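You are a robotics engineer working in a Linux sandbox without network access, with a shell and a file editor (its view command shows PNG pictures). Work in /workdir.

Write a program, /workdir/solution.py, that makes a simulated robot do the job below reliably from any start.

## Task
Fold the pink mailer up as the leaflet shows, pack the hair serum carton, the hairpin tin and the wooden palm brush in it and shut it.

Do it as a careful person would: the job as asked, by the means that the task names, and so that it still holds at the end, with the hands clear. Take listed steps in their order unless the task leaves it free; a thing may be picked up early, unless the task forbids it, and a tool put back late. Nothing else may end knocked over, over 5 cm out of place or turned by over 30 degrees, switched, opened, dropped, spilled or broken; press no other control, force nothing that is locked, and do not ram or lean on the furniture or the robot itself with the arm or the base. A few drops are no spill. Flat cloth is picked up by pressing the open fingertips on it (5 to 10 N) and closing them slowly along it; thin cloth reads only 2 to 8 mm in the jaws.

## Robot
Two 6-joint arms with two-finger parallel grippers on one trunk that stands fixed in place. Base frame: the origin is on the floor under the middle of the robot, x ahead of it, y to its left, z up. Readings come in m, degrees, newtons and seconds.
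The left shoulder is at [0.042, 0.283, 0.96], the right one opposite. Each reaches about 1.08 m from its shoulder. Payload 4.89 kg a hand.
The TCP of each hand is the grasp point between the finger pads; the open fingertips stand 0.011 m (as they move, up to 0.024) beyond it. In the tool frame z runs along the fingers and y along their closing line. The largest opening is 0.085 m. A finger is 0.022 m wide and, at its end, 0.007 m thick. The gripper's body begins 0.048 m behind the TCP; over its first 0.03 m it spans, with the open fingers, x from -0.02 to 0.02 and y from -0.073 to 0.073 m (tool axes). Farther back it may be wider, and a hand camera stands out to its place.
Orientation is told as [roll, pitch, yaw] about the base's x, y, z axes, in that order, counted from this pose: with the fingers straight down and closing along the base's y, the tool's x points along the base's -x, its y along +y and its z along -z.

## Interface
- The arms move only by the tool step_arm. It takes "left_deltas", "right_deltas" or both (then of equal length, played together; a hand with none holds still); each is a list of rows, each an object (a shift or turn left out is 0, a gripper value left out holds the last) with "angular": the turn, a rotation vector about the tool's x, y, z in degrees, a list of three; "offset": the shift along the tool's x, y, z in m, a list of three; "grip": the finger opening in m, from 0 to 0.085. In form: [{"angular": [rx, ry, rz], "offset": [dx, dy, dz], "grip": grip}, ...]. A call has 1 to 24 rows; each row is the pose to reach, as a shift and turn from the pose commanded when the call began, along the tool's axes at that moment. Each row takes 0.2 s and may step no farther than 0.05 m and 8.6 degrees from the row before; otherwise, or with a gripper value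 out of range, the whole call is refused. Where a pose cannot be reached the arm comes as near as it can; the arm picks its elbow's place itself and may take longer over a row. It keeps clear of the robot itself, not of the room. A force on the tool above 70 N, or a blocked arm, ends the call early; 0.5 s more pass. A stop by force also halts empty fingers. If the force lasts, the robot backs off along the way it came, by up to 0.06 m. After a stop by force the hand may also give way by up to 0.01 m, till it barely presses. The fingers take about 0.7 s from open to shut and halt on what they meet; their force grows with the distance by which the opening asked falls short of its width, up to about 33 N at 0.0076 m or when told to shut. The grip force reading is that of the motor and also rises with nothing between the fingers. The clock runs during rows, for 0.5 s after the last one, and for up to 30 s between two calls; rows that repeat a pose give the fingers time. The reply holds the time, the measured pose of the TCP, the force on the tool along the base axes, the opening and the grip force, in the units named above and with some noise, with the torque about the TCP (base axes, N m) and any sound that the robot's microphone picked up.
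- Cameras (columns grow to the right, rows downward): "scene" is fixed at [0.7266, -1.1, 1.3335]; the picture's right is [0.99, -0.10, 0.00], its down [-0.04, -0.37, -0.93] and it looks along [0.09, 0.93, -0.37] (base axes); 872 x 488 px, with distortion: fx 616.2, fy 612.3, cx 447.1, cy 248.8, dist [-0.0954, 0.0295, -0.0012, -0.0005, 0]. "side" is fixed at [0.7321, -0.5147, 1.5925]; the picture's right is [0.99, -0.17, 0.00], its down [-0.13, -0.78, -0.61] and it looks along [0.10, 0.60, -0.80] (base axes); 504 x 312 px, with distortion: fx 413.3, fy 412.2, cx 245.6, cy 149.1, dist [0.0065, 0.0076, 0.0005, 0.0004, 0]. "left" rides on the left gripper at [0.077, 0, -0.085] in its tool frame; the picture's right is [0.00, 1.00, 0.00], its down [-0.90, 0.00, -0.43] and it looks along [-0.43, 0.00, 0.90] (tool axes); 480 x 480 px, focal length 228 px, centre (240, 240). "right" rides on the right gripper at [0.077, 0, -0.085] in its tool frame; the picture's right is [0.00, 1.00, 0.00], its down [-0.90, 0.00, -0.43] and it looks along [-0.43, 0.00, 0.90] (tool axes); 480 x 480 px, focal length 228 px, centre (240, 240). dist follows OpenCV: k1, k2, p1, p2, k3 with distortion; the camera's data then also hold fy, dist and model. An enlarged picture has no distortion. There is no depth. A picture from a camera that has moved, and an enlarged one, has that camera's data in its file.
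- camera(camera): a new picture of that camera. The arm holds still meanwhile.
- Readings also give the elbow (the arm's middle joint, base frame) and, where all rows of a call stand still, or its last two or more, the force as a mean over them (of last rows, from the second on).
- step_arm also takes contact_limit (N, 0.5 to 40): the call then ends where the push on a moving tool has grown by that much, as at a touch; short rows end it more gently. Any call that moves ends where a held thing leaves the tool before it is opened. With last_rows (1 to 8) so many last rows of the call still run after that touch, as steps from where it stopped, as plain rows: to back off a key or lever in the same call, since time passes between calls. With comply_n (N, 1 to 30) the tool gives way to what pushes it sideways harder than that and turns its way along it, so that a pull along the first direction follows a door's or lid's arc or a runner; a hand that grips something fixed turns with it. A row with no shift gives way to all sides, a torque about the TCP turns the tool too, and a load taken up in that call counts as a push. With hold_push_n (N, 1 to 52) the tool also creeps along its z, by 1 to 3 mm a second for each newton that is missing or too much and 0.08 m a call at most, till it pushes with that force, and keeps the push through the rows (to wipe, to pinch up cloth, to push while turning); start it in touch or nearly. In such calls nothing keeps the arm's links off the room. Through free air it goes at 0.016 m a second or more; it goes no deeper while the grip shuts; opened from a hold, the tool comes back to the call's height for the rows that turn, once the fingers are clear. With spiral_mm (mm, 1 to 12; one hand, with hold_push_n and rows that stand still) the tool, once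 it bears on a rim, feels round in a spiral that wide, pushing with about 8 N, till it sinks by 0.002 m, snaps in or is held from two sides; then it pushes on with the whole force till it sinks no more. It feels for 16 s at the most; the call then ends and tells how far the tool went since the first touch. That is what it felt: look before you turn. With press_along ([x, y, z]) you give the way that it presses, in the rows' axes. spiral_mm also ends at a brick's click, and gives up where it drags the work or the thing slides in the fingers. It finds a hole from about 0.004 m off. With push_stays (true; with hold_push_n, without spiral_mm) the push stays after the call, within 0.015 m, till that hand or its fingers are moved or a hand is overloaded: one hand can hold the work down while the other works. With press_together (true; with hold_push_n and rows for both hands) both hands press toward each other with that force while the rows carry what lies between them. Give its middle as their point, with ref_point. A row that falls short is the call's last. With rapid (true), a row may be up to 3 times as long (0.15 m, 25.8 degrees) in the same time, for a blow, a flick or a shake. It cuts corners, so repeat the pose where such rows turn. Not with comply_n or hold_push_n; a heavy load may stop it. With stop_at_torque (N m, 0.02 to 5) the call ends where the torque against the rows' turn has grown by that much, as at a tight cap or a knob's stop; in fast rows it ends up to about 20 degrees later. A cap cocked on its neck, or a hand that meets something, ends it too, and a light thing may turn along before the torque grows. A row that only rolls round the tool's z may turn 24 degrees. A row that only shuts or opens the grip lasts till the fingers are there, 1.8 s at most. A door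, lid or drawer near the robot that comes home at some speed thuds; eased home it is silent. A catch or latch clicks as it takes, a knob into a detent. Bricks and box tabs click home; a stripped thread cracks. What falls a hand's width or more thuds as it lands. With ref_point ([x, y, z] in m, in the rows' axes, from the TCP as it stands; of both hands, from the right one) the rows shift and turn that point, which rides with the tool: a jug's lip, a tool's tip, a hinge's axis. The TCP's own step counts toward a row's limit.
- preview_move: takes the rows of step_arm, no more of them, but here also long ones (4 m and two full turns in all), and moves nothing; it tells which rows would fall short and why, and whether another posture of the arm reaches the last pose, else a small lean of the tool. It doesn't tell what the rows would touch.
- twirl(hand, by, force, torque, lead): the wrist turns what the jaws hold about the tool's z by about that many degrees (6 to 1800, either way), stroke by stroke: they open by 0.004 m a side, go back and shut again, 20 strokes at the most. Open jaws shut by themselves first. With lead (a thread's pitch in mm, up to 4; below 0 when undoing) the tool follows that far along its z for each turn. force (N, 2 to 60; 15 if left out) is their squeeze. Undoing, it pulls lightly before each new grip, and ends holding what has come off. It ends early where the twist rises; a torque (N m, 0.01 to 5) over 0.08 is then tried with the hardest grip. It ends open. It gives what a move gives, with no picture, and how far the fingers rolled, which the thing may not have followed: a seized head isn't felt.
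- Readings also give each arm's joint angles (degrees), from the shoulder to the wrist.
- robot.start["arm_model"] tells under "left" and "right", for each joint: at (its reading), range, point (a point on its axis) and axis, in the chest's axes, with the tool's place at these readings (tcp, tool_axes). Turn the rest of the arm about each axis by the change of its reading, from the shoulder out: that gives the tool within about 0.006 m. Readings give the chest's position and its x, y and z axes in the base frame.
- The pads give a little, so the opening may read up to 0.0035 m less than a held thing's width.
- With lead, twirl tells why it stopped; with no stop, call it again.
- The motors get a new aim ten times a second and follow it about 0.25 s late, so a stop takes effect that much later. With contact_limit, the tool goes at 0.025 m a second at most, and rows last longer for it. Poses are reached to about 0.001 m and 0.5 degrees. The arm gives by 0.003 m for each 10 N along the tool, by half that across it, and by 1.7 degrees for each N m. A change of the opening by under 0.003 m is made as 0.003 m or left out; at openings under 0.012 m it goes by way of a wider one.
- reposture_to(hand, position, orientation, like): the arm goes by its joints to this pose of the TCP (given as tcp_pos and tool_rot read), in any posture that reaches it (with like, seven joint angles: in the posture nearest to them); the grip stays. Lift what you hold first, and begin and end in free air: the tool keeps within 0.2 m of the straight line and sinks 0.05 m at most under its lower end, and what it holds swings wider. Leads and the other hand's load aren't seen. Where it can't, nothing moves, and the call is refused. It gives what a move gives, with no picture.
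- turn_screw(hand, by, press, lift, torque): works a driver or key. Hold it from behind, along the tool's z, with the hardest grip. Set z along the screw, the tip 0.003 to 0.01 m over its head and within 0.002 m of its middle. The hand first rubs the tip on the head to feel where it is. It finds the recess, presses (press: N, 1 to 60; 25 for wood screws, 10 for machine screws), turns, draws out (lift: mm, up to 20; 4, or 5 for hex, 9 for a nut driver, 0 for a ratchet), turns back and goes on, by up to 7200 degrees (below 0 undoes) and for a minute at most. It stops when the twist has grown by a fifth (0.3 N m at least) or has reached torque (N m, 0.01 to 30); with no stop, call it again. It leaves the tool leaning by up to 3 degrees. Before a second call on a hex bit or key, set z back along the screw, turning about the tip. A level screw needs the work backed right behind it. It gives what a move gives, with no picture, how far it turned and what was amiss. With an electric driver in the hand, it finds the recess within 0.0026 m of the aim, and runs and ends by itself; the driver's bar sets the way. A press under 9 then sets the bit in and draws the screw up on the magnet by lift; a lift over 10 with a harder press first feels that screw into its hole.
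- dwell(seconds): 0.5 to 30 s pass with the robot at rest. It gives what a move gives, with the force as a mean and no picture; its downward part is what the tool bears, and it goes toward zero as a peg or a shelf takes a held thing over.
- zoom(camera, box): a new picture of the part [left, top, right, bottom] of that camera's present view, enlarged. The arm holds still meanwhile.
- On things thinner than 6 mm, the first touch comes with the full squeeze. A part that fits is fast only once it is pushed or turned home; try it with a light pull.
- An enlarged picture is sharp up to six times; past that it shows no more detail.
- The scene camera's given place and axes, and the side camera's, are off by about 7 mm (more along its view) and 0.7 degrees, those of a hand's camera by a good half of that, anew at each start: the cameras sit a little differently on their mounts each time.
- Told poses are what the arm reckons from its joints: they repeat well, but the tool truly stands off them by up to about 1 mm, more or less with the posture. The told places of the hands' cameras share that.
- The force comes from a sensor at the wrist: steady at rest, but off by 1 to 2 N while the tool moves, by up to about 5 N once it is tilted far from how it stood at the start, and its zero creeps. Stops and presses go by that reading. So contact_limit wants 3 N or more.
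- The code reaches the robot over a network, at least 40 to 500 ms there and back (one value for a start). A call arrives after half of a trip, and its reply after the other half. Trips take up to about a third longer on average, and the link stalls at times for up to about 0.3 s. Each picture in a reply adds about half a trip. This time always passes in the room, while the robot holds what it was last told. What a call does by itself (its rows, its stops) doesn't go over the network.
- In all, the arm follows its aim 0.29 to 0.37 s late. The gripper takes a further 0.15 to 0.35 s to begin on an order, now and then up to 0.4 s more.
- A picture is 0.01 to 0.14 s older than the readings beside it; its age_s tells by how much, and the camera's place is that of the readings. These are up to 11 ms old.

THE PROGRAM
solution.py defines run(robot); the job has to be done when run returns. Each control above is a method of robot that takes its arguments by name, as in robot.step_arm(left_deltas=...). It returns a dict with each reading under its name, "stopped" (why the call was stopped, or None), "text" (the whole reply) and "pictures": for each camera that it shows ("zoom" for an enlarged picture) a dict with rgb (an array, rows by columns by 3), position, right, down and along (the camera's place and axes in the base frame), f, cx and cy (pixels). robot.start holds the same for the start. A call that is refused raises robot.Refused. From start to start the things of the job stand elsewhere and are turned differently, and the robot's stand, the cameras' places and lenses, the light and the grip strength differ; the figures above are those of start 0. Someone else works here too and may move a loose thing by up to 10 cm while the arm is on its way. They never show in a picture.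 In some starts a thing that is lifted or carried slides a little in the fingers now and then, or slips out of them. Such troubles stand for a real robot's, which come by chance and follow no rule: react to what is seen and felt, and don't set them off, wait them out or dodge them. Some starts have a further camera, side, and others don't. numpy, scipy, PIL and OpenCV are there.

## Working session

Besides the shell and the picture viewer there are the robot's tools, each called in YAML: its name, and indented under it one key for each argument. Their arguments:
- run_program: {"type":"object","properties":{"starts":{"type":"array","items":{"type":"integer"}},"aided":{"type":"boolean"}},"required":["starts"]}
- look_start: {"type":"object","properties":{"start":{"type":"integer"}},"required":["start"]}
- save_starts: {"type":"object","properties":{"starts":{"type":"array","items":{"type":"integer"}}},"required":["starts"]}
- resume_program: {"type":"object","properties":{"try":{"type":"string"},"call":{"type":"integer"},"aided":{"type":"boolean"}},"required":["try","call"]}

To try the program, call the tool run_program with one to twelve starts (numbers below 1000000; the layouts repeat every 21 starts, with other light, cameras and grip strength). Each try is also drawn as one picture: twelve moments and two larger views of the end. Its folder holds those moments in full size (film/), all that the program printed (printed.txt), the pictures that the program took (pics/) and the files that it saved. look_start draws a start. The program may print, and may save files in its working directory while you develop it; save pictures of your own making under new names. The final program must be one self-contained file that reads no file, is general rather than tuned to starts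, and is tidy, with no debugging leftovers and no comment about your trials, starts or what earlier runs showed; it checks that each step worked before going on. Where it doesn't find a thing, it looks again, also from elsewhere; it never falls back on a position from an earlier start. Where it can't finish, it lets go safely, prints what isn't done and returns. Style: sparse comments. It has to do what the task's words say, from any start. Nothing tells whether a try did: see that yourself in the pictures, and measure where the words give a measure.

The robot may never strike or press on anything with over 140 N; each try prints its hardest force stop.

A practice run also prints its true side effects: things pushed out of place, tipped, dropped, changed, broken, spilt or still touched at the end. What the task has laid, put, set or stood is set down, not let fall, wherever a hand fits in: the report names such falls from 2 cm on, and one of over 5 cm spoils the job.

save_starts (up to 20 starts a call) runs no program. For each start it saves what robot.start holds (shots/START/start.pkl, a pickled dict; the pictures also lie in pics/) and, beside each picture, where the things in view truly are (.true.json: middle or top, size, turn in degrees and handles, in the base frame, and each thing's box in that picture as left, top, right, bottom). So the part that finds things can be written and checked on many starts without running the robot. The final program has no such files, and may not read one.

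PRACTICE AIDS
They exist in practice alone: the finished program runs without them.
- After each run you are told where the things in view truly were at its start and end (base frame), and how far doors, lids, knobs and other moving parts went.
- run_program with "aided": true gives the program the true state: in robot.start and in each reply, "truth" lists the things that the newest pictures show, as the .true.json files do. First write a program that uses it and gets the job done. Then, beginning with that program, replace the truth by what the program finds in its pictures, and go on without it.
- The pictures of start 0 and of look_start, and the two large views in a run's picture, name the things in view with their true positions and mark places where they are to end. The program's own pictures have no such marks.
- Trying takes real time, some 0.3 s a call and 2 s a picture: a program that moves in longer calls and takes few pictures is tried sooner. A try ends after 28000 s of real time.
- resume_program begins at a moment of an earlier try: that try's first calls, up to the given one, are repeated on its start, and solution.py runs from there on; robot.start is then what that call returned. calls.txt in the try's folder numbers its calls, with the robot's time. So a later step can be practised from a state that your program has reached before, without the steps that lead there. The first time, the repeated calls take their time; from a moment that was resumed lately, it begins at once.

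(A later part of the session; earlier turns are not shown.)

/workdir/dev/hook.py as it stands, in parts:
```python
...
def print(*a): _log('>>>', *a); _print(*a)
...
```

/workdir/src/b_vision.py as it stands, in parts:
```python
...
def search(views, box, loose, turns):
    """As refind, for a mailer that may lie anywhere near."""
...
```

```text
truly, parts that move: pink mailer front wall turns from 90 (shut) to 0 (open) degrees: 0 at the start, 0 to 153 on the way, 89.3 at the end; pink mailer left front ear turns from 90 (shut) to 0 (open) degrees: -0 at the start, -51.2 to 160.4 on the way, 89.4 at the end; pink mailer right front ear turns from 90 (shut) to 0 (open) degrees: -0 at the start, -51.2 to 156.4 on the way, 89.4 at the end; pink mailer right inner wall turns from 90 (shut) to 0 (open) degrees: -0 at the start, -0 to 132.1 on the way, 89.6 at the end; pink mailer left outer wall turns from 90 (shut) to 0 (open) degrees: -0 at the start, -0.1 to 90.4 on the way, 89.6 at the end; pink mailer left wall top turns from 90 (shut) to 0 (open) degrees: -0 at the start, -0 to 94.6 on the way, 91.3 at the end; pink mailer right outer wall turns from 90 (shut) to 0 (open) degrees: -0 at the start, -0.6 to 90.5 on the way, 89.6 at the end; pink mailer right wall top turns from 90 (shut) to 0 (open) degrees: -0 at the start, -0.1 to 94.8 on the way, 89.8 at the end
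The mailer is folded, packed and shut.

start 56: the program ran to its end; ended at 990 s after 394 calls; force stops 0; side effects: none; picture: runs/057_start56/film.png
truly, at the start (base frame, m): pink mailer middle [0.735, 0.202, 0.741], turned -98.0 degrees; hair serum carton middle [0.8, -0.171, 0.757], turned -99.0 degrees; pink mailer inside top [0.739, 0.201, 0.743], turned -98.0 degrees; hairpin tin middle [0.715, -0.164, 0.756], turned -92.0 degrees; wooden palm brush middle [0.885, -0.178, 0.757], turned -89.0 degrees; pink mailer left front ear middle [0.666, 0.33, 0.741], turned to -0.0 degrees (shut 90.0, open 0.0); pink mailer front wall middle [0.65, 0.213, 0.741], turned to -0.0 degrees (shut 90.0, open 0.0); pink mailer left outer wall middle [0.752, 0.334, 0.741], turned to -0.0 degrees (shut 90.0, open 0.0); pink mailer left wall top middle [0.757, 0.371, 0.741], turned to -0.0 degrees (shut 90.0, open 0.0); pink mailer left inner wall middle [0.762, 0.408, 0.741], turned to -0.0 degrees (shut 90.0, open 0.0); goods board middle [0.8, -0.171, 0.744], turned -95.0 degrees; pink mailer left back ear middle [0.834, 0.307, 0.741], turned to 0.0 degrees (shut 90.0, open 0.0); pink mailer right front ear middle [0.635, 0.096, 0.741], turned to -0.0 degrees (shut 90.0, open 0.0); pink mailer back wall middle [0.82, 0.19, 0.741], turned to -0.0 degrees (shut 90.0, open 0.0); pink mailer right outer wall middle [0.717, 0.07, 0.741], turned to -0.0 degrees (shut 90.0, open 0.0); pink mailer right inner wall middle [0.707, -0.004, 0.741], turned to -0.0 degrees (shut 90.0, open 0.0)
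truly, at the end (base frame, m): pink mailer middle [0.73, 0.099, 0.741], turned -90.0 degrees; hair serum carton middle [0.731, 0.097, 0.752], turned -91.0 degrees; pink mailer inside top [0.734, 0.099, 0.743], turned -90.0 degrees; hairpin tin middle [0.73, 0.1, 0.769], turned -90.0 degrees; wooden palm brush middle [0.728, 0.099, 0.786], turned -90.0 degrees; pink mailer left wall top middle [0.73, 0.194, 0.81], turned to 90.8 degrees (shut 90.0, open 0.0); pink mailer left front ear middle [0.701, 0.194, 0.775], turned to 89.4 degrees (shut 90.0, open 0.0); pink mailer left outer wall middle [0.73, 0.197, 0.776], turned to 89.6 degrees (shut 90.0, open 0.0); pink mailer left inner wall middle [0.73, 0.19, 0.777], turned to 88.6 degrees (shut 90.0, open 0.0); pink mailer left lid wing middle [0.732, 0.183, 0.784], turned to 96.7 degrees (shut 90.0, open 0.0); pink mailer left back ear middle [0.758, 0.194, 0.774], turned to 89.5 degrees (shut 90.0, open 0.0); goods board middle [0.8, -0.171, 0.744], turned -95.0 degrees; pink mailer right wall top middle [0.729, 0.003, 0.811], turned to 90.1 degrees (shut 90.0, open 0.0); pink mailer right front ear middle [0.7, 0.004, 0.775], turned to 89.4 degrees (shut 90.0, open 0.0); pink mailer front wall middle [0.678, 0.099, 0.776], turned to 89.3 degrees (shut 90.0, open 0.0); pink mailer tuck flap middle [0.681, 0.099, 0.776], turned to 89.0 degrees (shut 90.0, open 0.0)
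truly, parts that move: pink mailer left front ear turns from 90 (shut) to 0 (open) degrees: -0 at the start, -51.2 to 161.8 on the way, 89.4 at the end; pink mailer front wall turns from 90 (shut) to 0 (open) degrees: -0 at the start, -0 to 153 on the way, 89.3 at the end; pink mailer left outer wall turns from 90 (shut) to 0 (open) degrees: -0 at the start, -0.1 to 90.4 on the way, 89.6 at the end; pink mailer left wall top turns from 90 (shut) to 0 (open) degrees: -0 at the start, -0 to 94.8 on the way, 90.8 at the end; pink mailer left inner wall turns from 90 (shut) to 0 (open) degrees: -0 at the start, -0.1 to 133.9 on the way, 88.6 at the end; pink mailer left back ear turns from 90 (shut) to 0 (open) degrees: 0 at the start, -54.7 to 146.3 on the way, 89.5 at the end; pink mailer right front ear turns from 90 (shut) to 0 (open) degrees: -0 at the start, -51.2 to 157 on the way, 89.4 at the end; pink mailer back wall turns from 90 (shut) to 0 (open) degrees: -0 at the start, -0.1 to 154 on the way, 91.1 at the end
The mailer is folded, packed and shut.

start 57: the program ran to its end; ended at 907 s after 384 calls; force stops 0; side effects: none; picture: runs/057_start57/film.png
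truly, at the start (base frame, m): pink mailer middle [0.793, 0.183, 0.741], turned -72.0 degrees; hair serum carton middle [0.801, -0.173, 0.757], turned -108.0 degrees; pink mailer inside top [0.797, 0.184, 0.743], turned -72.0 degrees; hairpin tin middle [0.718, -0.153, 0.756], turned -101.0 degrees; wooden palm brush middle [0.883, -0.193, 0.757], turned -98.0 degrees; pink mailer left front ear middle [0.677, 0.269, 0.741], turned to -0.0 degrees (shut 90.0, open 0.0); pink mailer left wall top middle [0.741, 0.346, 0.741], turned to -0.0 degrees (shut 90.0, open 0.0); pink mailer left inner wall middle [0.73, 0.381, 0.741], turned to -0.0 degrees (shut 90.0, open 0.0); pink mailer left outer wall middle [0.752, 0.31, 0.741], turned to -0.0 degrees (shut 90.0, open 0.0); pink mailer front wall middle [0.711, 0.157, 0.741], turned to 0.0 degrees (shut 90.0, open 0.0); goods board middle [0.801, -0.173, 0.744], turned -104.0 degrees; pink mailer left back ear middle [0.838, 0.321, 0.741], turned to 0.0 degrees (shut 90.0, open 0.0); pink mailer right front ear middle [0.748, 0.045, 0.741], turned to -0.0 degrees (shut 90.0, open 0.0); pink mailer right inner wall middle [0.856, -0.015, 0.741], turned to -0.0 degrees (shut 90.0, open 0.0); pink mailer back wall middle [0.875, 0.209, 0.741], turned to -0.0 degrees (shut 90.0, open 0.0); pink mailer right wall top middle [0.845, 0.02, 0.741], turned to -0.0 degrees (shut 90.0, open 0.0)
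truly, at the end (base frame, m): pink mailer middle [0.73, 0.098, 0.741], turned -90.0 degrees; hair serum carton middle [0.732, 0.097, 0.752], turned -91.0 degrees; pink mailer inside top [0.734, 0.098, 0.743], turned -90.0 degrees; hairpin tin middle [0.729, 0.099, 0.769], turned -90.0 degrees; wooden palm brush middle [0.727, 0.098, 0.786], turned -90.0 degrees; pink mailer left wall top middle [0.73, 0.193, 0.811], turned to 88.9 degrees (shut 90.0, open 0.0); pink mailer left front ear middle [0.701, 0.193, 0.775], turned to 89.4 degrees (shut 90.0, open 0.0); pink mailer left outer wall middle [0.73, 0.196, 0.776], turned to 89.6 degrees (shut 90.0, open 0.0); pink mailer left inner wall middle [0.73, 0.189, 0.777], turned to 90.5 degrees (shut 90.0, open 0.0); pink mailer left lid wing middle [0.731, 0.182, 0.785], turned to 96.2 degrees (shut 90.0, open 0.0); pink mailer left back ear middle [0.758, 0.193, 0.774], turned to 89.5 degrees (shut 90.0, open 0.0); goods board middle [0.801, -0.173, 0.744], turned -104.0 degrees; pink mailer right wall top middle [0.73, 0.003, 0.811], turned to 89.8 degrees (shut 90.0, open 0.0); pink mailer right front ear middle [0.701, 0.003, 0.775], turned to 89.4 degrees (shut 90.0, open 0.0); pink mailer tuck flap middle [0.681, 0.098, 0.778], turned to 90.0 degrees (shut 90.0, open 0.0); pink mailer front wall middle [0.678, 0.098, 0.776], turned to 89.3 degrees (shut 90.0, open 0.0)
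truly, parts that move: pink mailer left front ear turns from 90 (shut) to 0 (open) degrees: -0 at the start, -47.9 to 156.9 on the way, 89.4 at the end; pink mailer left wall top turns from 90 (shut) to 0 (open) degrees: -0 at the start, -0 to 94 on the way, 88.9 at the end; pink mailer left inner wall turns from 90 (shut) to 0 (open) degrees: -0 at the start, -0 to 132.1 on the way, 90.5 at the end; pink mailer left outer wall turns from 90 (shut) to 0 (open) degrees: -0 at the start, -0.1 to 90.4 on the way, 89.6 at the end; pink mailer front wall turns from 90 (shut) to 0 (open) degrees: 0 at the start, 0 to 152 on the way, 89.3 at the end; pink mailer left back ear turns from 90 (shut) to 0 (open) degrees: 0 at the start, -54.4 to 149.8 on the way, 89.5 at the end; pink mailer right front ear turns from 90 (shut) to 0 (open) degrees: -0 at the start, -47.9 to 158.2 on the way, 89.4 at the end; pink mailer right inner wall turns from 90 (shut) to 0 (open) degrees: -0 at the start, -0 to 132.7 on the way, 89.6 at the end
The mailer is folded, packed and shut.

start 58: the program ran to its end; ended at 892 s after 401 calls; force stops 0; side effects: none; picture: runs/057_start58/film.png
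truly, at the start (base frame, m): pink mailer middle [0.759, 0.21, 0.741], turned -126.0 degrees; hair serum carton middle [0.819, -0.153, 0.757], turned -75.0 degrees; pink mailer inside top [0.763, 0.208, 0.743], turned -126.0 degrees; hairpin tin middle [0.739, -0.181, 0.756], turned -68.0 degrees; wooden palm brush middle [0.899, -0.125, 0.757], turned -65.0 degrees; pink mailer front wall middle [0.69, 0.261, 0.741], turned to 0.0 degrees (shut 90.0, open 0.0); pink mailer right front ear middle [0.622, 0.165, 0.741], turned to -0.0 degrees (shut 90.0, open 0.0); pink mailer left front ear middle [0.76, 0.355, 0.741], turned to -0.0 degrees (shut 90.0, open 0.0); pink mailer right outer wall middle [0.681, 0.103, 0.741], turned to -0.0 degrees (shut 90.0, open 0.0); pink mailer left outer wall middle [0.837, 0.318, 0.741], turned to -0.0 degrees (shut 90.0, open 0.0); pink mailer right inner wall middle [0.637, 0.042, 0.741], turned to -0.0 degrees (shut 90.0, open 0.0); pink mailer back wall middle [0.829, 0.16, 0.741], turned to -0.0 degrees (shut 90.0, open 0.0); pink mailer right wall top middle [0.659, 0.072, 0.741], turned to -0.0 degrees (shut 90.0, open 0.0); pink mailer left wall top middle [0.859, 0.349, 0.741], turned to -0.0 degrees (shut 90.0, open 0.0); pink mailer right back ear middle [0.759, 0.065, 0.741], turned to 0.0 degrees (shut 90.0, open 0.0); pink mailer left back ear middle [0.897, 0.256, 0.741], turned to 0.0 degrees (shut 90.0, open 0.0)
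truly, at the end (base frame, m): pink mailer middle [0.728, 0.099, 0.741], turned -91.0 degrees; hair serum carton middle [0.73, 0.097, 0.752], turned -90.0 degrees; pink mailer inside top [0.732, 0.099, 0.743], turned -91.0 degrees; hairpin tin middle [0.728, 0.1, 0.769], turned -91.0 degrees; wooden palm brush middle [0.725, 0.1, 0.786], turned -89.0 degrees; pink mailer left wall top middle [0.73, 0.194, 0.81], turned to 91.2 degrees (shut 90.0, open 0.0); pink mailer left front ear middle [0.701, 0.194, 0.775], turned to 89.4 degrees (shut 90.0, open 0.0); pink mailer left outer wall middle [0.73, 0.197, 0.776], turned to 89.6 degrees (shut 90.0, open 0.0); pink mailer left inner wall middle [0.73, 0.19, 0.777], turned to 88.2 degrees (shut 90.0, open 0.0); pink mailer left lid wing middle [0.731, 0.184, 0.784], turned to 94.9 degrees (shut 90.0, open 0.0); pink mailer left back ear middle [0.758, 0.194, 0.774], turned to 89.5 degrees (shut 90.0, open 0.0); pink mailer right wall top middle [0.727, 0.004, 0.811], turned to 89.7 degrees (shut 90.0, open 0.0); pink mailer right front ear middle [0.698, 0.004, 0.775], turned to 89.4 degrees (shut 90.0, open 0.0); pink mailer front wall middle [0.677, 0.1, 0.776], turned to 89.3 degrees (shut 90.0, open 0.0); pink mailer tuck flap middle [0.68, 0.1, 0.777], turned to 89.5 degrees (shut 90.0, open 0.0); goods board middle [0.819, -0.153, 0.744], turned -71.0 degrees
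truly, parts that move: pink mailer front wall turns from 90 (shut) to 0 (open) degrees: 0 at the start, 0 to 155.1 on the way, 89.3 at the end; pink mailer right front ear turns from 90 (shut) to 0 (open) degrees: -0 at the start, -58.3 to 156.9 on the way, 89.4 at the end; pink mailer left front ear turns from 90 (shut) to 0 (open) degrees: -0 at the start, -58.3 to 161.1 on the way, 89.4 at the end; pink mailer right outer wall turns from 90 (shut) to 0 (open) degrees: -0 at the start, -0.6 to 90.5 on the way, 89.6 at the end; pink mailer left outer wall turns from 90 (shut) to 0 (open) degrees: -0 at the start, -0.1 to 90.4 on the way, 89.6 at the end; pink mailer right inner wall turns from 90 (shut) to 0 (open) degrees: -0 at the start, -0 to 132.8 on the way, 89.7 at the end; pink mailer back wall turns from 90 (shut) to 0 (open) degrees: -0 at the start, -0 to 153.1 on the way, 91 at the end; pink mailer right wall top turns from 90 (shut) to 0 (open) degrees: -0 at the start, -0.2 to 94.6 on the way, 89.7 at the end
The mailer is folded, packed and shut.

start 59: the program ran to its end; ended at 831 s after 379 calls; force stops 0; side effects: none; picture: runs/057_start59/film.png
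truly, at the start (base frame, m): pink mailer middle [0.739, 0.134, 0.741], turned -67.0 degrees; hair serum carton middle [0.781, -0.174, 0.757], turned -86.0 degrees; pink mailer inside top [0.743, 0.136, 0.743], turned -67.0 degrees; hairpin tin middle [0.697, -0.186, 0.756], turned -79.0 degrees; wooden palm brush middle [0.865, -0.162, 0.757], turned -76.0 degrees; pink mailer left front ear middle [0.616, 0.21, 0.741], turned to -0.0 degrees (shut 90.0, open 0.0); pink mailer left wall top middle [0.673, 0.291, 0.741], turned to -0.0 degrees (shut 90.0, open 0.0); pink mailer left outer wall middle [0.688, 0.257, 0.741], turned to -0.0 degrees (shut 90.0, open 0.0); pink mailer left inner wall middle [0.659, 0.325, 0.741], turned to -0.0 degrees (shut 90.0, open 0.0); pink mailer front wall middle [0.66, 0.101, 0.741], turned to -0.0 degrees (shut 90.0, open 0.0); pink mailer left back ear middle [0.772, 0.275, 0.741], turned to 0.0 degrees (shut 90.0, open 0.0); pink mailer back wall middle [0.819, 0.167, 0.741], turned to -0.0 degrees (shut 90.0, open 0.0); pink mailer left lid wing middle [0.852, 0.303, 0.741], turned to 0.0 degrees (shut 90.0, open 0.0); goods board middle [0.781, -0.174, 0.744], turned -82.0 degrees; pink mailer right front ear middle [0.707, -0.007, 0.741], turned to -0.0 degrees (shut 90.0, open 0.0); pink mailer lid middle [0.897, 0.2, 0.741], turned to -0.0 degrees (shut 90.0, open 0.0)
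truly, at the end (base frame, m): pink mailer middle [0.73, 0.098, 0.741], turned -90.0 degrees; hair serum carton middle [0.731, 0.098, 0.752], turned -90.0 degrees; pink mailer inside top [0.734, 0.098, 0.743], turned -90.0 degrees; hairpin tin middle [0.73, 0.1, 0.769], turned -90.0 degrees; wooden palm brush middle [0.728, 0.099, 0.786], turned -91.0 degrees; pink mailer left wall top middle [0.731, 0.193, 0.81], turned to 91.1 degrees (shut 90.0, open 0.0); pink mailer left front ear middle [0.702, 0.193, 0.775], turned to 89.4 degrees (shut 90.0, open 0.0); pink mailer left outer wall middle [0.731, 0.196, 0.776], turned to 89.6 degrees (shut 90.0, open 0.0); pink mailer left inner wall middle [0.731, 0.189, 0.777], turned to 88.3 degrees (shut 90.0, open 0.0); pink mailer left lid wing middle [0.732, 0.183, 0.784], turned to 94.6 degrees (shut 90.0, open 0.0); goods board middle [0.781, -0.174, 0.744], turned -82.0 degrees; pink mailer left back ear middle [0.759, 0.193, 0.774], turned to 89.5 degrees (shut 90.0, open 0.0); pink mailer right wall top middle [0.73, 0.003, 0.811], turned to 90.0 degrees (shut 90.0, open 0.0); pink mailer right front ear middle [0.7, 0.003, 0.775], turned to 89.4 degrees (shut 90.0, open 0.0); pink mailer front wall middle [0.678, 0.098, 0.776], turned to 89.3 degrees (shut 90.0, open 0.0); pink mailer tuck flap middle [0.681, 0.098, 0.777], turned to 89.3 degrees (shut 90.0, open 0.0)
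truly, parts that move: pink mailer left front ear turns from 90 (shut) to 0 (open) degrees: -0 at the start, -50.2 to 159.5 on the way, 89.4 at the end; pink mailer left wall top turns from 90 (shut) to 0 (open) degrees: -0 at the start, -0.4 to 94.8 on the way, 91.1 at the end; pink mailer left outer wall turns from 90 (shut) to 0 (open) degrees: -0 at the start, -0.1 to 90.4 on the way, 89.6 at the end; pink mailer left inner wall turns from 90 (shut) to 0 (open) degrees: -0 at the start, -0 to 131.7 on the way, 88.3 at the end; pink mailer front wall turns from 90 (shut) to 0 (open) degrees: -0 at the start, -0 to 152.7 on the way, 89.3 at the end; pink mailer left back ear turns from 90 (shut) to 0 (open) degrees: 0 at the start, -50.8 to 147.8 on the way, 89.5 at the end; pink mailer back wall turns from 90 (shut) to 0 (open) degrees: -0 at the start, -0 to 152.9 on the way, 91 at the end; pink mailer left lid wing turns from 90 (shut) to 0 (open) degrees: 0 at the start, 0 to 160.1 on the way, 94.6 at the end
The mailer is folded, packed and shut.

start 60: the program ran to its end; ended at 840 s after 371 calls; force stops 0; side effects: none; picture: runs/057_start60/film.png
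truly, at the start (base frame, m): pink mailer middle [0.739, 0.191, 0.741], turned -100.0 degrees; hair serum carton middle [0.812, -0.169, 0.757], turned -94.0 degrees; pink mailer inside top [0.743, 0.19, 0.743], turned -100.0 degrees; hairpin tin middle [0.727, -0.169, 0.756], turned -87.0 degrees; wooden palm brush middle [0.897, -0.168, 0.757], turned -84.0 degrees; pink mailer left front ear middle [0.676, 0.321, 0.741], turned to -0.0 degrees (shut 90.0, open 0.0); pink mailer front wall middle [0.654, 0.205, 0.741], turned to -0.0 degrees (shut 90.0, open 0.0); pink mailer left outer wall middle [0.761, 0.322, 0.741], turned to -0.0 degrees (shut 90.0, open 0.0); pink mailer left wall top middle [0.768, 0.359, 0.741], turned to -0.0 degrees (shut 90.0, open 0.0); pink mailer left back ear middle [0.842, 0.292, 0.741], turned to 0.0 degrees (shut 90.0, open 0.0); pink mailer back wall middle [0.824, 0.176, 0.741], turned to -0.0 degrees (shut 90.0, open 0.0); pink mailer left inner wall middle [0.774, 0.395, 0.741], turned to -0.0 degrees (shut 90.0, open 0.0); pink mailer right front ear middle [0.635, 0.089, 0.741], turned to -0.0 degrees (shut 90.0, open 0.0); pink mailer right outer wall middle [0.716, 0.06, 0.741], turned to -0.0 degrees (shut 90.0, open 0.0); pink mailer left lid wing middle [0.925, 0.272, 0.741], turned to 0.0 degrees (shut 90.0, open 0.0); pink mailer right back ear middle [0.802, 0.06, 0.741], turned to 0.0 degrees (shut 90.0, open 0.0)
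truly, at the end (base frame, m): pink mailer middle [0.729, 0.1, 0.741], turned -91.0 degrees; hair serum carton middle [0.731, 0.099, 0.752], turned -90.0 degrees; pink mailer inside top [0.733, 0.1, 0.743], turned -91.0 degrees; hairpin tin middle [0.727, 0.101, 0.769], turned -91.0 degrees; wooden palm brush middle [0.724, 0.102, 0.786], turned -91.0 degrees; pink mailer left wall top middle [0.73, 0.195, 0.81], turned to 91.7 degrees (shut 90.0, open 0.0); pink mailer left front ear middle [0.701, 0.196, 0.775], turned to 89.5 degrees (shut 90.0, open 0.0); pink mailer left outer wall middle [0.73, 0.199, 0.776], turned to 89.6 degrees (shut 90.0, open 0.0); pink mailer left lid wing middle [0.731, 0.185, 0.784], turned to 94.4 degrees (shut 90.0, open 0.0); pink mailer left inner wall middle [0.73, 0.192, 0.777], turned to 87.7 degrees (shut 90.0, open 0.0); pink mailer left back ear middle [0.758, 0.195, 0.774], turned to 89.5 degrees (shut 90.0, open 0.0); pink mailer right wall top middle [0.728, 0.005, 0.81], turned to 91.0 degrees (shut 90.0, open 0.0); goods board middle [0.812, -0.169, 0.744], turned -90.0 degrees; pink mailer right front ear middle [0.699, 0.005, 0.775], turned to 89.5 degrees (shut 90.0, open 0.0); pink mailer front wall middle [0.677, 0.101, 0.776], turned to 89.3 degrees (shut 90.0, open 0.0); pink mailer tuck flap middle [0.68, 0.101, 0.778], turned to 89.6 degrees (shut 90.0, open 0.0)
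truly, parts that move: pink mailer left front ear turns from 90 (shut) to 0 (open) degrees: -0 at the start, -44.6 to 160.6 on the way, 89.5 at the end; pink mailer front wall turns from 90 (shut) to 0 (open) degrees: -0 at the start, -0 to 151.2 on the way, 89.3 at the end; pink mailer left outer wall turns from 90 (shut) to 0 (open) degrees: -0 at the start, -0.1 to 90.4 on the way, 89.6 at the end; pink mailer left wall top turns from 90 (shut) to 0 (open) degrees: -0 at the start, -0 to 94.9 on the way, 91.7 at the end; pink mailer left back ear turns from 90 (shut) to 0 (open) degrees: 0 at the start, -47.6 to 150.1 on the way, 89.5 at the end; pink mailer back wall turns from 90 (shut) to 0 (open) degrees: -0 at the start, -0 to 152 on the way, 91 at the end; pink mailer left inner wall turns from 90 (shut) to 0 (open) degrees: -0 at the start, -0 to 130.9 on the way, 87.7 at the end; pink mailer right front ear turns from 90 (shut) to 0 (open) degrees: -0 at the start, -44.6 to 161.7 on the way, 89.5 at the end
The mailer is folded, packed and shut.

start 61: the program ran to its end; ended at 846 s after 383 calls; force stops 0; side effects: none; picture: runs/057_start61/film.png
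truly, at the start (base frame, m): pink mailer middle [0.757, 0.189, 0.741], turned -93.0 degrees; hair serum carton middle [0.81, -0.157, 0.757], turned -100.0 degrees; pink mailer inside top [0.761, 0.189, 0.743], turned -93.0 degrees; hairpin tin middle [0.726, -0.148, 0.756], turned -93.0 degrees; wooden palm brush middle [0.895, -0.165, 0.757], turned -90.0 degrees; pink mailer left front ear middle [0.678, 0.311, 0.741], turned to -0.0 degrees (shut 90.0, open 0.0); pink mailer front wall middle [0.671, 0.193, 0.741], turned to 0.0 degrees (shut 90.0, open 0.0); pink mailer left outer wall middle [0.764, 0.322, 0.741], turned to -0.0 degrees (shut 90.0, open 0.0); goods board middle [0.81, -0.157, 0.744], turned -96.0 degrees; pink mailer left wall top middle [0.766, 0.359, 0.741], turned to -0.0 degrees (shut 90.0, open 0.0); pink mailer left inner wall middle [0.768, 0.396, 0.741], turned to -0.0 degrees (shut 90.0, open 0.0); pink mailer left back ear middle [0.847, 0.302, 0.741], turned to 0.0 degrees (shut 90.0, open 0.0); pink mailer right front ear middle [0.666, 0.076, 0.741], turned to -0.0 degrees (shut 90.0, open 0.0); hair towel middle [0.989, -0.393, 0.758], its own corners [[0.944, -0.27, 0.744], [1.063, -0.308, 0.743], [1.13, -0.418, 0.743], [0.932, -0.479, 0.743]], 34% lying open; pink mailer back wall middle [0.843, 0.184, 0.741], turned to -0.0 degrees (shut 90.0, open 0.0); pink mailer right inner wall middle [0.746, -0.019, 0.741], turned to -0.0 degrees (shut 90.0, open 0.0)
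truly, at the end (base frame, m): pink mailer middle [0.728, 0.097, 0.741], turned -90.0 degrees; hair serum carton middle [0.731, 0.095, 0.752], turned -90.0 degrees; pink mailer inside top [0.732, 0.097, 0.743], turned -90.0 degrees; hairpin tin middle [0.727, 0.098, 0.769], turned -90.0 degrees; wooden palm brush middle [0.725, 0.098, 0.786], turned -90.0 degrees; pink mailer left wall top middle [0.728, 0.192, 0.81], turned to 91.8 degrees (shut 90.0, open 0.0); pink mailer left front ear middle [0.699, 0.192, 0.775], turned to 89.4 degrees (shut 90.0, open 0.0); pink mailer left outer wall middle [0.728, 0.196, 0.776], turned to 89.6 degrees (shut 90.0, open 0.0); pink mailer left inner wall middle [0.728, 0.188, 0.777], turned to 87.6 degrees (shut 90.0, open 0.0); pink mailer left lid wing middle [0.73, 0.181, 0.784], turned to 97.7 degrees (shut 90.0, open 0.0); pink mailer left back ear middle [0.756, 0.192, 0.774], turned to 89.5 degrees (shut 90.0, open 0.0); pink mailer right wall top middle [0.729, 0.002, 0.811], turned to 89.8 degrees (shut 90.0, open 0.0); pink mailer right front ear middle [0.7, 0.002, 0.775], turned to 89.4 degrees (shut 90.0, open 0.0); goods board middle [0.81, -0.157, 0.744], turned -96.0 degrees; pink mailer front wall middle [0.677, 0.097, 0.776], turned to 89.2 degrees (shut 90.0, open 0.0); pink mailer tuck flap middle [0.679, 0.097, 0.777], turned to 89.3 degrees (shut 90.0, open 0.0)
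truly, parts that move: pink mailer left front ear turns from 90 (shut) to 0 (open) degrees: -0 at the start, -49.3 to 160.1 on the way, 89.4 at the end; pink mailer front wall turns from 90 (shut) to 0 (open) degrees: 0 at the start, 0 to 152.5 on the way, 89.2 at the end; pink mailer left outer wall turns from 90 (shut) to 0 (open) degrees: -0 at the start, -0 to 90.4 on the way, 89.6 at the end; pink mailer left wall top turns from 90 (shut) to 0 (open) degrees: -0 at the start, -0 to 94.8 on the way, 91.8 at the end; pink mailer left inner wall turns from 90 (shut) to 0 (open) degrees: -0 at the start, -0 to 133.8 on the way, 87.6 at the end; pink mailer left back ear turns from 90 (shut) to 0 (open) degrees: 0 at the start, -49.3 to 147.8 on the way, 89.5 at the end; pink mailer right front ear turns from 90 (shut) to 0 (open) degrees: -0 at the start, -49.3 to 158.1 on the way, 89.4 at the end; pink mailer back wall turns from 90 (shut) to 0 (open) degrees: -0 at the start, -0 to 152.5 on the way, 91.1 at the end
The mailer is folded, packed and shut.

start 62: the program ran to its end; ended at 942 s after 424 calls; force stops 0; side effects: none; picture: runs/057_start62/film.png
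truly, at the start (base frame, m): pink mailer middle [0.759, 0.14, 0.741], turned -98.0 degrees; hair serum carton middle [0.827, -0.168, 0.757], turned -80.0 degrees; pink mailer inside top [0.763, 0.14, 0.743], turned -98.0 degrees; hairpin tin middle [0.744, -0.188, 0.756], turned -73.0 degrees; wooden palm brush middle [0.91, -0.148, 0.757], turned -70.0 degrees; pink mailer left front ear middle [0.691, 0.269, 0.741], turned to -0.0 degrees (shut 90.0, open 0.0); pink mailer left outer wall middle [0.777, 0.272, 0.741], turned to -0.0 degrees (shut 90.0, open 0.0); pink mailer left wall top middle [0.782, 0.31, 0.741], turned to -0.0 degrees (shut 90.0, open 0.0); pink mailer left inner wall middle [0.787, 0.346, 0.741], turned to -0.0 degrees (shut 90.0, open 0.0); pink mailer front wall middle [0.674, 0.152, 0.741], turned to 0.0 degrees (shut 90.0, open 0.0); pink mailer left back ear middle [0.859, 0.245, 0.741], turned to 0.0 degrees (shut 90.0, open 0.0); pink mailer back wall middle [0.844, 0.129, 0.741], turned to -0.0 degrees (shut 90.0, open 0.0); goods board middle [0.827, -0.168, 0.744], turned -76.0 degrees; pink mailer left lid wing middle [0.943, 0.228, 0.741], turned to 0.0 degrees (shut 90.0, open 0.0); pink mailer right inner wall middle [0.73, -0.065, 0.741], turned to -0.0 degrees (shut 90.0, open 0.0); pink mailer right front ear middle [0.659, 0.036, 0.741], turned to -0.0 degrees (shut 90.0, open 0.0)
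truly, at the end (base frame, m): pink mailer middle [0.73, 0.1, 0.741], turned -90.0 degrees; hair serum carton middle [0.732, 0.099, 0.752], turned -90.0 degrees; pink mailer inside top [0.734, 0.1, 0.743], turned -90.0 degrees; hairpin tin middle [0.73, 0.102, 0.769], turned -90.0 degrees; wooden palm brush middle [0.729, 0.102, 0.786], turned -93.0 degrees; pink mailer left wall top middle [0.731, 0.195, 0.81], turned to 93.4 degrees (shut 90.0, open 0.0); pink mailer left front ear middle [0.702, 0.195, 0.775], turned to 89.5 degrees (shut 90.0, open 0.0); pink mailer left outer wall middle [0.731, 0.198, 0.776], turned to 89.6 degrees (shut 90.0, open 0.0); pink mailer left lid wing middle [0.732, 0.186, 0.784], turned to 90.7 degrees (shut 90.0, open 0.0); pink mailer left inner wall middle [0.731, 0.191, 0.776], turned to 86.0 degrees (shut 90.0, open 0.0); pink mailer left back ear middle [0.759, 0.195, 0.774], turned to 89.5 degrees (shut 90.0, open 0.0); pink mailer right wall top middle [0.73, 0.005, 0.811], turned to 89.2 degrees (shut 90.0, open 0.0); pink mailer right front ear middle [0.701, 0.005, 0.775], turned to 89.4 degrees (shut 90.0, open 0.0); pink mailer tuck flap middle [0.682, 0.1, 0.778], turned to 89.8 degrees (shut 90.0, open 0.0); pink mailer front wall middle [0.679, 0.1, 0.776], turned to 89.3 degrees (shut 90.0, open 0.0); pink mailer lid middle [0.731, 0.1, 0.81], turned to 89.8 degrees (shut 90.0, open 0.0)
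truly, parts that move: pink mailer left front ear turns from 90 (shut) to 0 (open) degrees: -0 at the start, -45.2 to 159 on the way, 89.5 at the end; pink mailer left outer wall turns from 90 (shut) to 0 (open) degrees: -0 at the start, -0.1 to 90.4 on the way, 89.6 at the end; pink mailer left wall top turns from 90 (shut) to 0 (open) degrees: -0 at the start, -0.1 to 94.8 on the way, 93.4 at the end; pink mailer left inner wall turns from 90 (shut) to 0 (open) degrees: -0 at the start, -0.1 to 132.7 on the way, 86 at the end; pink mailer front wall turns from 90 (shut) to 0 (open) degrees: 0 at the start, 0 to 151.3 on the way, 89.3 at the end; pink mailer left back ear turns from 90 (shut) to 0 (open) degrees: 0 at the start, -47.9 to 150.2 on the way, 89.5 at the end; pink mailer back wall turns from 90 (shut) to 0 (open) degrees: -0 at the start, -0 to 152.1 on the way, 91 at the end; pink mailer left lid wing turns from 90 (shut) to 0 (open) degrees: 0 at the start, 0 to 159.8 on the way, 90.7 at the end
The mailer is folded, packed and shut.
```

```bash
cd /workdir; dev/brief.sh 10 | grep -v '^$' | cut -c1-170 | head -90; for d in runs/057_*; do echo -n "$(basename $d) latchcalls=$(grep -c 'latch:' $d/all.txt) maxF=$(grep 'latch:' $d/all.txt | sed -E 's/.*F=\[ *-?[0-9]+ +-?[0-9]+ +(-?[0-9]+)\].*/\1/' | sort -n | tail -1) "; grep 'confirm (' $d/all.txt | sed -E 's/.*, np.float64\(([0-9.]+)\)\)/\1/' | sort -n | tail -1 | cut -c1-5; done
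```

```text
##### /workdir/runs/057_start60
   click F=[-2 -1 18] w=9.6;   click F=[-2 -1 16] w=10.0;
== 13 shut  call 344 t=750
>>> The mailer is folded, packed and shut.
##### /workdir/runs/057_start61
   click F=[ 0 -2  5] w=9.9;   click F=[-1  1 20] w=9.6;
== 13 shut  call 356 t=758
>>> The mailer is folded, packed and shut.
##### /workdir/runs/057_start55
   click F=[-2 -2  5] w=10.3;   click F=[-4  0 30] w=9.7;
== 8 pack tin call 255 t=565
  [267] confirm ('right',) 0.71 0.17
== 13 shut  call 352 t=782
>>> The mailer is folded, packed and shut.
##### /workdir/runs/057_start53
   click F=[-2 -3 17] w=10.1;   click F=[-2  2  3] w=9.7;
== 13 shut  call 348 t=743
>>> The mailer is folded, packed and shut.
##### /workdir/runs/057_start58
   click F=[-4 -3 39] w=10.0;   click F=[-2  2 17] w=9.6;
== 13 shut  call 374 t=802
  [400] look r (0.729,0.100,-1) ag=0.83/3 d=(1.4,1.1,0.1) li=89/90 tu=78/90 lw=95 rw=96/95
>>> The mailer is folded, packed and shut.
##### /workdir/runs/057_start57
== 4 fold_ears left call 101 t=253
  [123] look l (0.702,0.211,-0) ag=0.89/2 d=(1.9,-0.1,-0.2) fr=90/90 ba=77/76 li=-37/-36 lfe=88/87 lbe=84/83 rfe=90/88 rbe=97/84
== 5 fold_side right call 123 t=308
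  [141] look r (0.707,0.212,-0) ag=0.89/2 d=(1.6,0.7,-0.3) fr=93/93 ba=92/93 li=-36/-36 lfe=90/90 lbe=92/90 rfe=91/88 rbe=96/84
   click F=[ 0 -2 16] w=9.7;   click F=[-3  0 26] w=9.7;
== 7 pack carton call 228 t=527
  [242] look r (0.708,0.121,7) ag=0.86/2 d=(2.7,0.5,0.4) li=-36/-36
== 11 fold_tuck  call 321 t=722
  [345] look r (0.691,0.110,-8) ag=0.93/2 d=(2.6,0.5,0.3) li=-41/-39 tu=53/51 lw=96/97
== 12 fold_wing right call 345 t=776
  [357] look r (0.691,0.111,-8) ag=0.93/2 d=(2.6,1.2,0.3) li=-40/-39 tu=53/51 lw=96/96 rw=96/95
== 13 shut  call 357 t=814
>>> The mailer is folded, packed and shut.
##### /workdir/runs/057_start59
   click F=[-2 -2 27] w=10.5;   click F=[-1  1 18] w=10.1;
== 13 shut  call 352 t=743
>>> The mailer is folded, packed and shut.
##### /workdir/runs/057_start54
   click F=[-2 -4 30] w=10.0;   click F=[-2  3  2] w=10.0;
== 7 pack carton call 240 t=525
>>> Setback: the right arm stopped: stopped in row 4 (right hand): the held thing left the tool; the commanded pose is now the measured one
  [273] carton (0.860,-0.023,-44) sh=0.00 d=(24,144,-42) z=[0.748, 0.766] tilt=0
== 13 shut  call 389 t=837
>>> The mailer is folded, packed and shut.
##### /workdir/runs/057_start56
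   click F=[-3 -8 41] w=10.1;   click F=[-1 -1  4] w=10.1;
== 13 shut  call 364 t=886
>>> The mailer is folded, packed and shut.
##### /workdir/runs/057_start62
   click F=[ 0 -1 18] w=9.9;   click F=[-4  0 24] w=9.6;
== 13 shut  call 363 t=778
>>> The mailer is folded, packed and shut.
057_start53 latchcalls=28 maxF=46 0.069
057_start54 latchcalls=47 maxF=53 0.083
057_start55 latchcalls=29 maxF=46 0.172
057_start56 latchcalls=43 maxF=56 0.053
057_start57 latchcalls=37 maxF=58 0.072
057_start58 latchcalls=55 maxF=56 0.047
057_start59 latchcalls=30 maxF=44 0.067
057_start60 latchcalls=25 maxF=45 0.123
057_start61 latchcalls=27 maxF=47 0.08
057_start62 latchcalls=27 maxF=47 0.061
```

```bash
cd /workdir && python3 - <<'E'
import glob,re
for d in sorted(glob.glob('runs/05[57]_*')):
    L=[l for l in open(d+'/all.txt') if 'latch:' in l]
    out={}
    for h in 'rl':
        M=[l for l in L if re.search(r'latch:\d+ '+h,l)]
        if not M: continue
        first=min(int(re.search(r'latch:(\d+)',l)[1]) for l in M); rounds=[]; prev=None
        for l in M:
            n=int(re.search(r'latch:(\d+)',l)[1]); F=int(re.search(r'(-?\d+)\]  ?w',l)[1]); w=float(re.search(r'w=([\d.]+)',l)[1]); z=float(re.search(r'z=([\d.]+)',l)[1])
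            if n==first and prev!=first: rounds.append([])
            rounds[-1].append((n-first,F,w,z,'click' in l,'held' in l)); prev=n
        out[h]=' '.join(f"[w={[x for x in r if x[0]==2][-1][2]} F={max(x[1] for x in r)} z={min(x[3] for x in r)}{' C' if any(x[4] for x in r) else ''}]" for r in rounds)
    if any(v.count('[')>1 for v in out.values()): print(d[5:],out)
E
```

```text
055_start50 {'r': '[w=11.2 F=58 z=37.3] [w=9.6 F=41 z=35.4 C]', 'l': '[w=9.6 F=24 z=36.2 C]'}
057_start54 {'r': '[w=10.5 F=53 z=37.1] [w=9.5 F=44 z=35.7 C]', 'l': '[w=10.5 F=42 z=35.3 C]'}
057_start56 {'r': '[w=10.5 F=56 z=37.4] [w=9.5 F=49 z=35.7 C]', 'l': '[w=10.1 F=45 z=35.6 C]'}
057_start57 {'r': '[w=10.1 F=40 z=34.0 C]', 'l': '[w=10.8 F=58 z=37.7] [w=9.7 F=44 z=35.9 C]'}
057_start58 {'r': '[w=10.8 F=55 z=37.6] [w=9.6 F=46 z=36.1 C]', 'l': '[w=10.8 F=56 z=37.2] [w=9.6 F=46 z=35.4 C]'}
```

```bash
cd /workdir && cat runs/04[17]_*/all.txt runs/05[57]_*/all.txt | grep 'confirm (' | sed -E 's/.*, np.float64\(([0-9.e-]+)\)\)/\1/' | sort -g | tail -12 | cut -c1-5 | tr '\n' ' '; echo; cat runs/05[57]_*/log.txt | grep -E ' look ' | sed -E 's/.*ag=([0-9.]+).*/\1/' | sort -g | head -8 | tr '\n' ' '; echo; cat runs/05[57]_*/log.txt | grep -E 'survey \(' | sed -E 's/.*ag=([0-9.]+).*/\1/' | sort -g | head -5 | tr '\n' ' '; echo; python3 - <<'E'
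import glob,re,collections
R=collections.defaultdict(list)
for d in glob.glob('runs/05[57]_*'):
    step=None; last={}
    for l in open(d+'/log.txt'):
        if l.startswith('=='): step=int(l.split()[1])
        elif ' look ' in l: last[step]=l
        m=re.search(r'\] (carton|tin|brush) .*sh=([\d.]+) d=\((-?\d+),(-?\d+)',l)
        if m and abs(int(m[3]))<8 and abs(int(m[4]))<8: R[m[1]].append(float(m[2]))
    for st,keys in ((1,['fr']),(2,['ba']),(3,['rfe','rbe']),(4,['lfe','lbe']),(10,['lw']),(11,['tu','li']),(12,['rw','li']),(13,['li','tu'])):
        for k in keys:
            m=re.search(r' '+k+r'=(-?\d+)',last.get(st,''))
            if m: R[(st,k)].append(int(m[1]))
for k,v in R.items(): print(k,min(v),max(v),len(v))
E
```

```text
0.074 0.08 0.08 0.081 0.081 0.083 0.085 0.086 0.092 0.095 0.123 0.172 
0.78 0.82 0.83 0.83 0.83 0.84 0.84 0.84 
0.95 0.95 0.95 0.95 0.95 
carton 0.52 0.66 94
tin 0.83 0.99 82
brush 0.51 0.83 77
(1, 'fr') 89 92 20
(2, 'ba') 84 86 20
(3, 'rfe') 88 91 20
(3, 'rbe') 84 87 20
(4, 'lfe') 88 92 20
(4, 'lbe') 81 87 20
(10, 'lw') 92 100 19
(11, 'tu') 52 54 19
(11, 'li') -41 -38 19
(12, 'rw') 92 99 19
(12, 'li') -41 -38 19
(13, 'li') 88 89 19
(13, 'tu') 78 90 19
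```

```bash
cd /workdir && wc -l src/* && cat src/a_head.py && cat dev/build.py
```

```text
   50 src/a_head.py
  320 src/b_vision.py
  121 src/c_arms.py
  735 src/d_job.py
 1226 total
"""Folds the pink mailer, packs the carton, the tin and the brush in it, and shuts it."""
import cv2
import numpy as np
from scipy.ndimage import map_coordinates
from scipy.spatial.transform import Rotation

X, Y, Z = np.eye(3)
DOWN = np.diag([-1.0, 1.0, -1.0])
SIDE = {'left': 1, 'right': -1}
OTHER = {'left': 'right', 'right': 'left'}
TABLE = 0.74
CARD = 0.003


class Setback(Exception):
    """A step went wrong in a way that may be worth another try."""


class GiveUp(Exception):
    pass


def unit(v):
    return np.asarray(v, float) / np.linalg.norm(v)


def rot(axis, degrees):
    return cv2.Rodrigues(unit(axis) * np.radians(degrees))[0]


def sind(a):
    return np.sin(np.radians(a))


def cosd(a):
    return np.cos(np.radians(a))


def wrap(a, period=360):
    return (a + period / 2) % period - period / 2


def lerp(x, xs, values):
    return np.array([np.interp(x, xs, column) for column in np.array(values, float).T])


def tool(z, y):
    z = unit(z)
    y = unit(y - z * (y @ z))
    return np.column_stack([np.cross(y, z), y, z])
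"""build.py [final | FROM RUN] [upto=N]"""
import sys, glob, pickle
src = ''.join(open(f).read() for f in sorted(glob.glob('/workdir/src/*.py')))
a = [x for x in sys.argv[1:] if '=' not in x]; o = dict(x.split('=', 1) for x in sys.argv[1:] if '=' in x)
lines = src.split('\n')
def ln(text): return next(i + 1 for i, l in enumerate(lines) if text in l)
trace = [tuple(ln(t) for t in part.split('..')) for part in o['trace'].split(';;')] if 'trace' in o else []
if a != ['final']:
    state = open(f'/workdir/runs/{a[1]}/state{a[0]}.pkl', 'rb').read() if a else None
    if state: print('resume at call', pickle.loads(state)['n'])
    src += f"\n_FROM = {a[0] if a else 0}; _UPTO = {o.get('upto', 99)}; _STATE = {state!r}\n_TRACE = {trace!r}; _CAMS = {o.get('cams', [('scene', [330, 170, 770, 416])])}; _FILTER = {o.get('filter', '').split(',')!r}\n" + open('/workdir/dev/hook.py').read()
if 'patch' in o: src += f"\n_ARG = {o.get('arg')}\n" + open('/workdir/dev/' + o['patch'] + '.py').read()
open('/workdir/solution.py', 'w').write(src)
```

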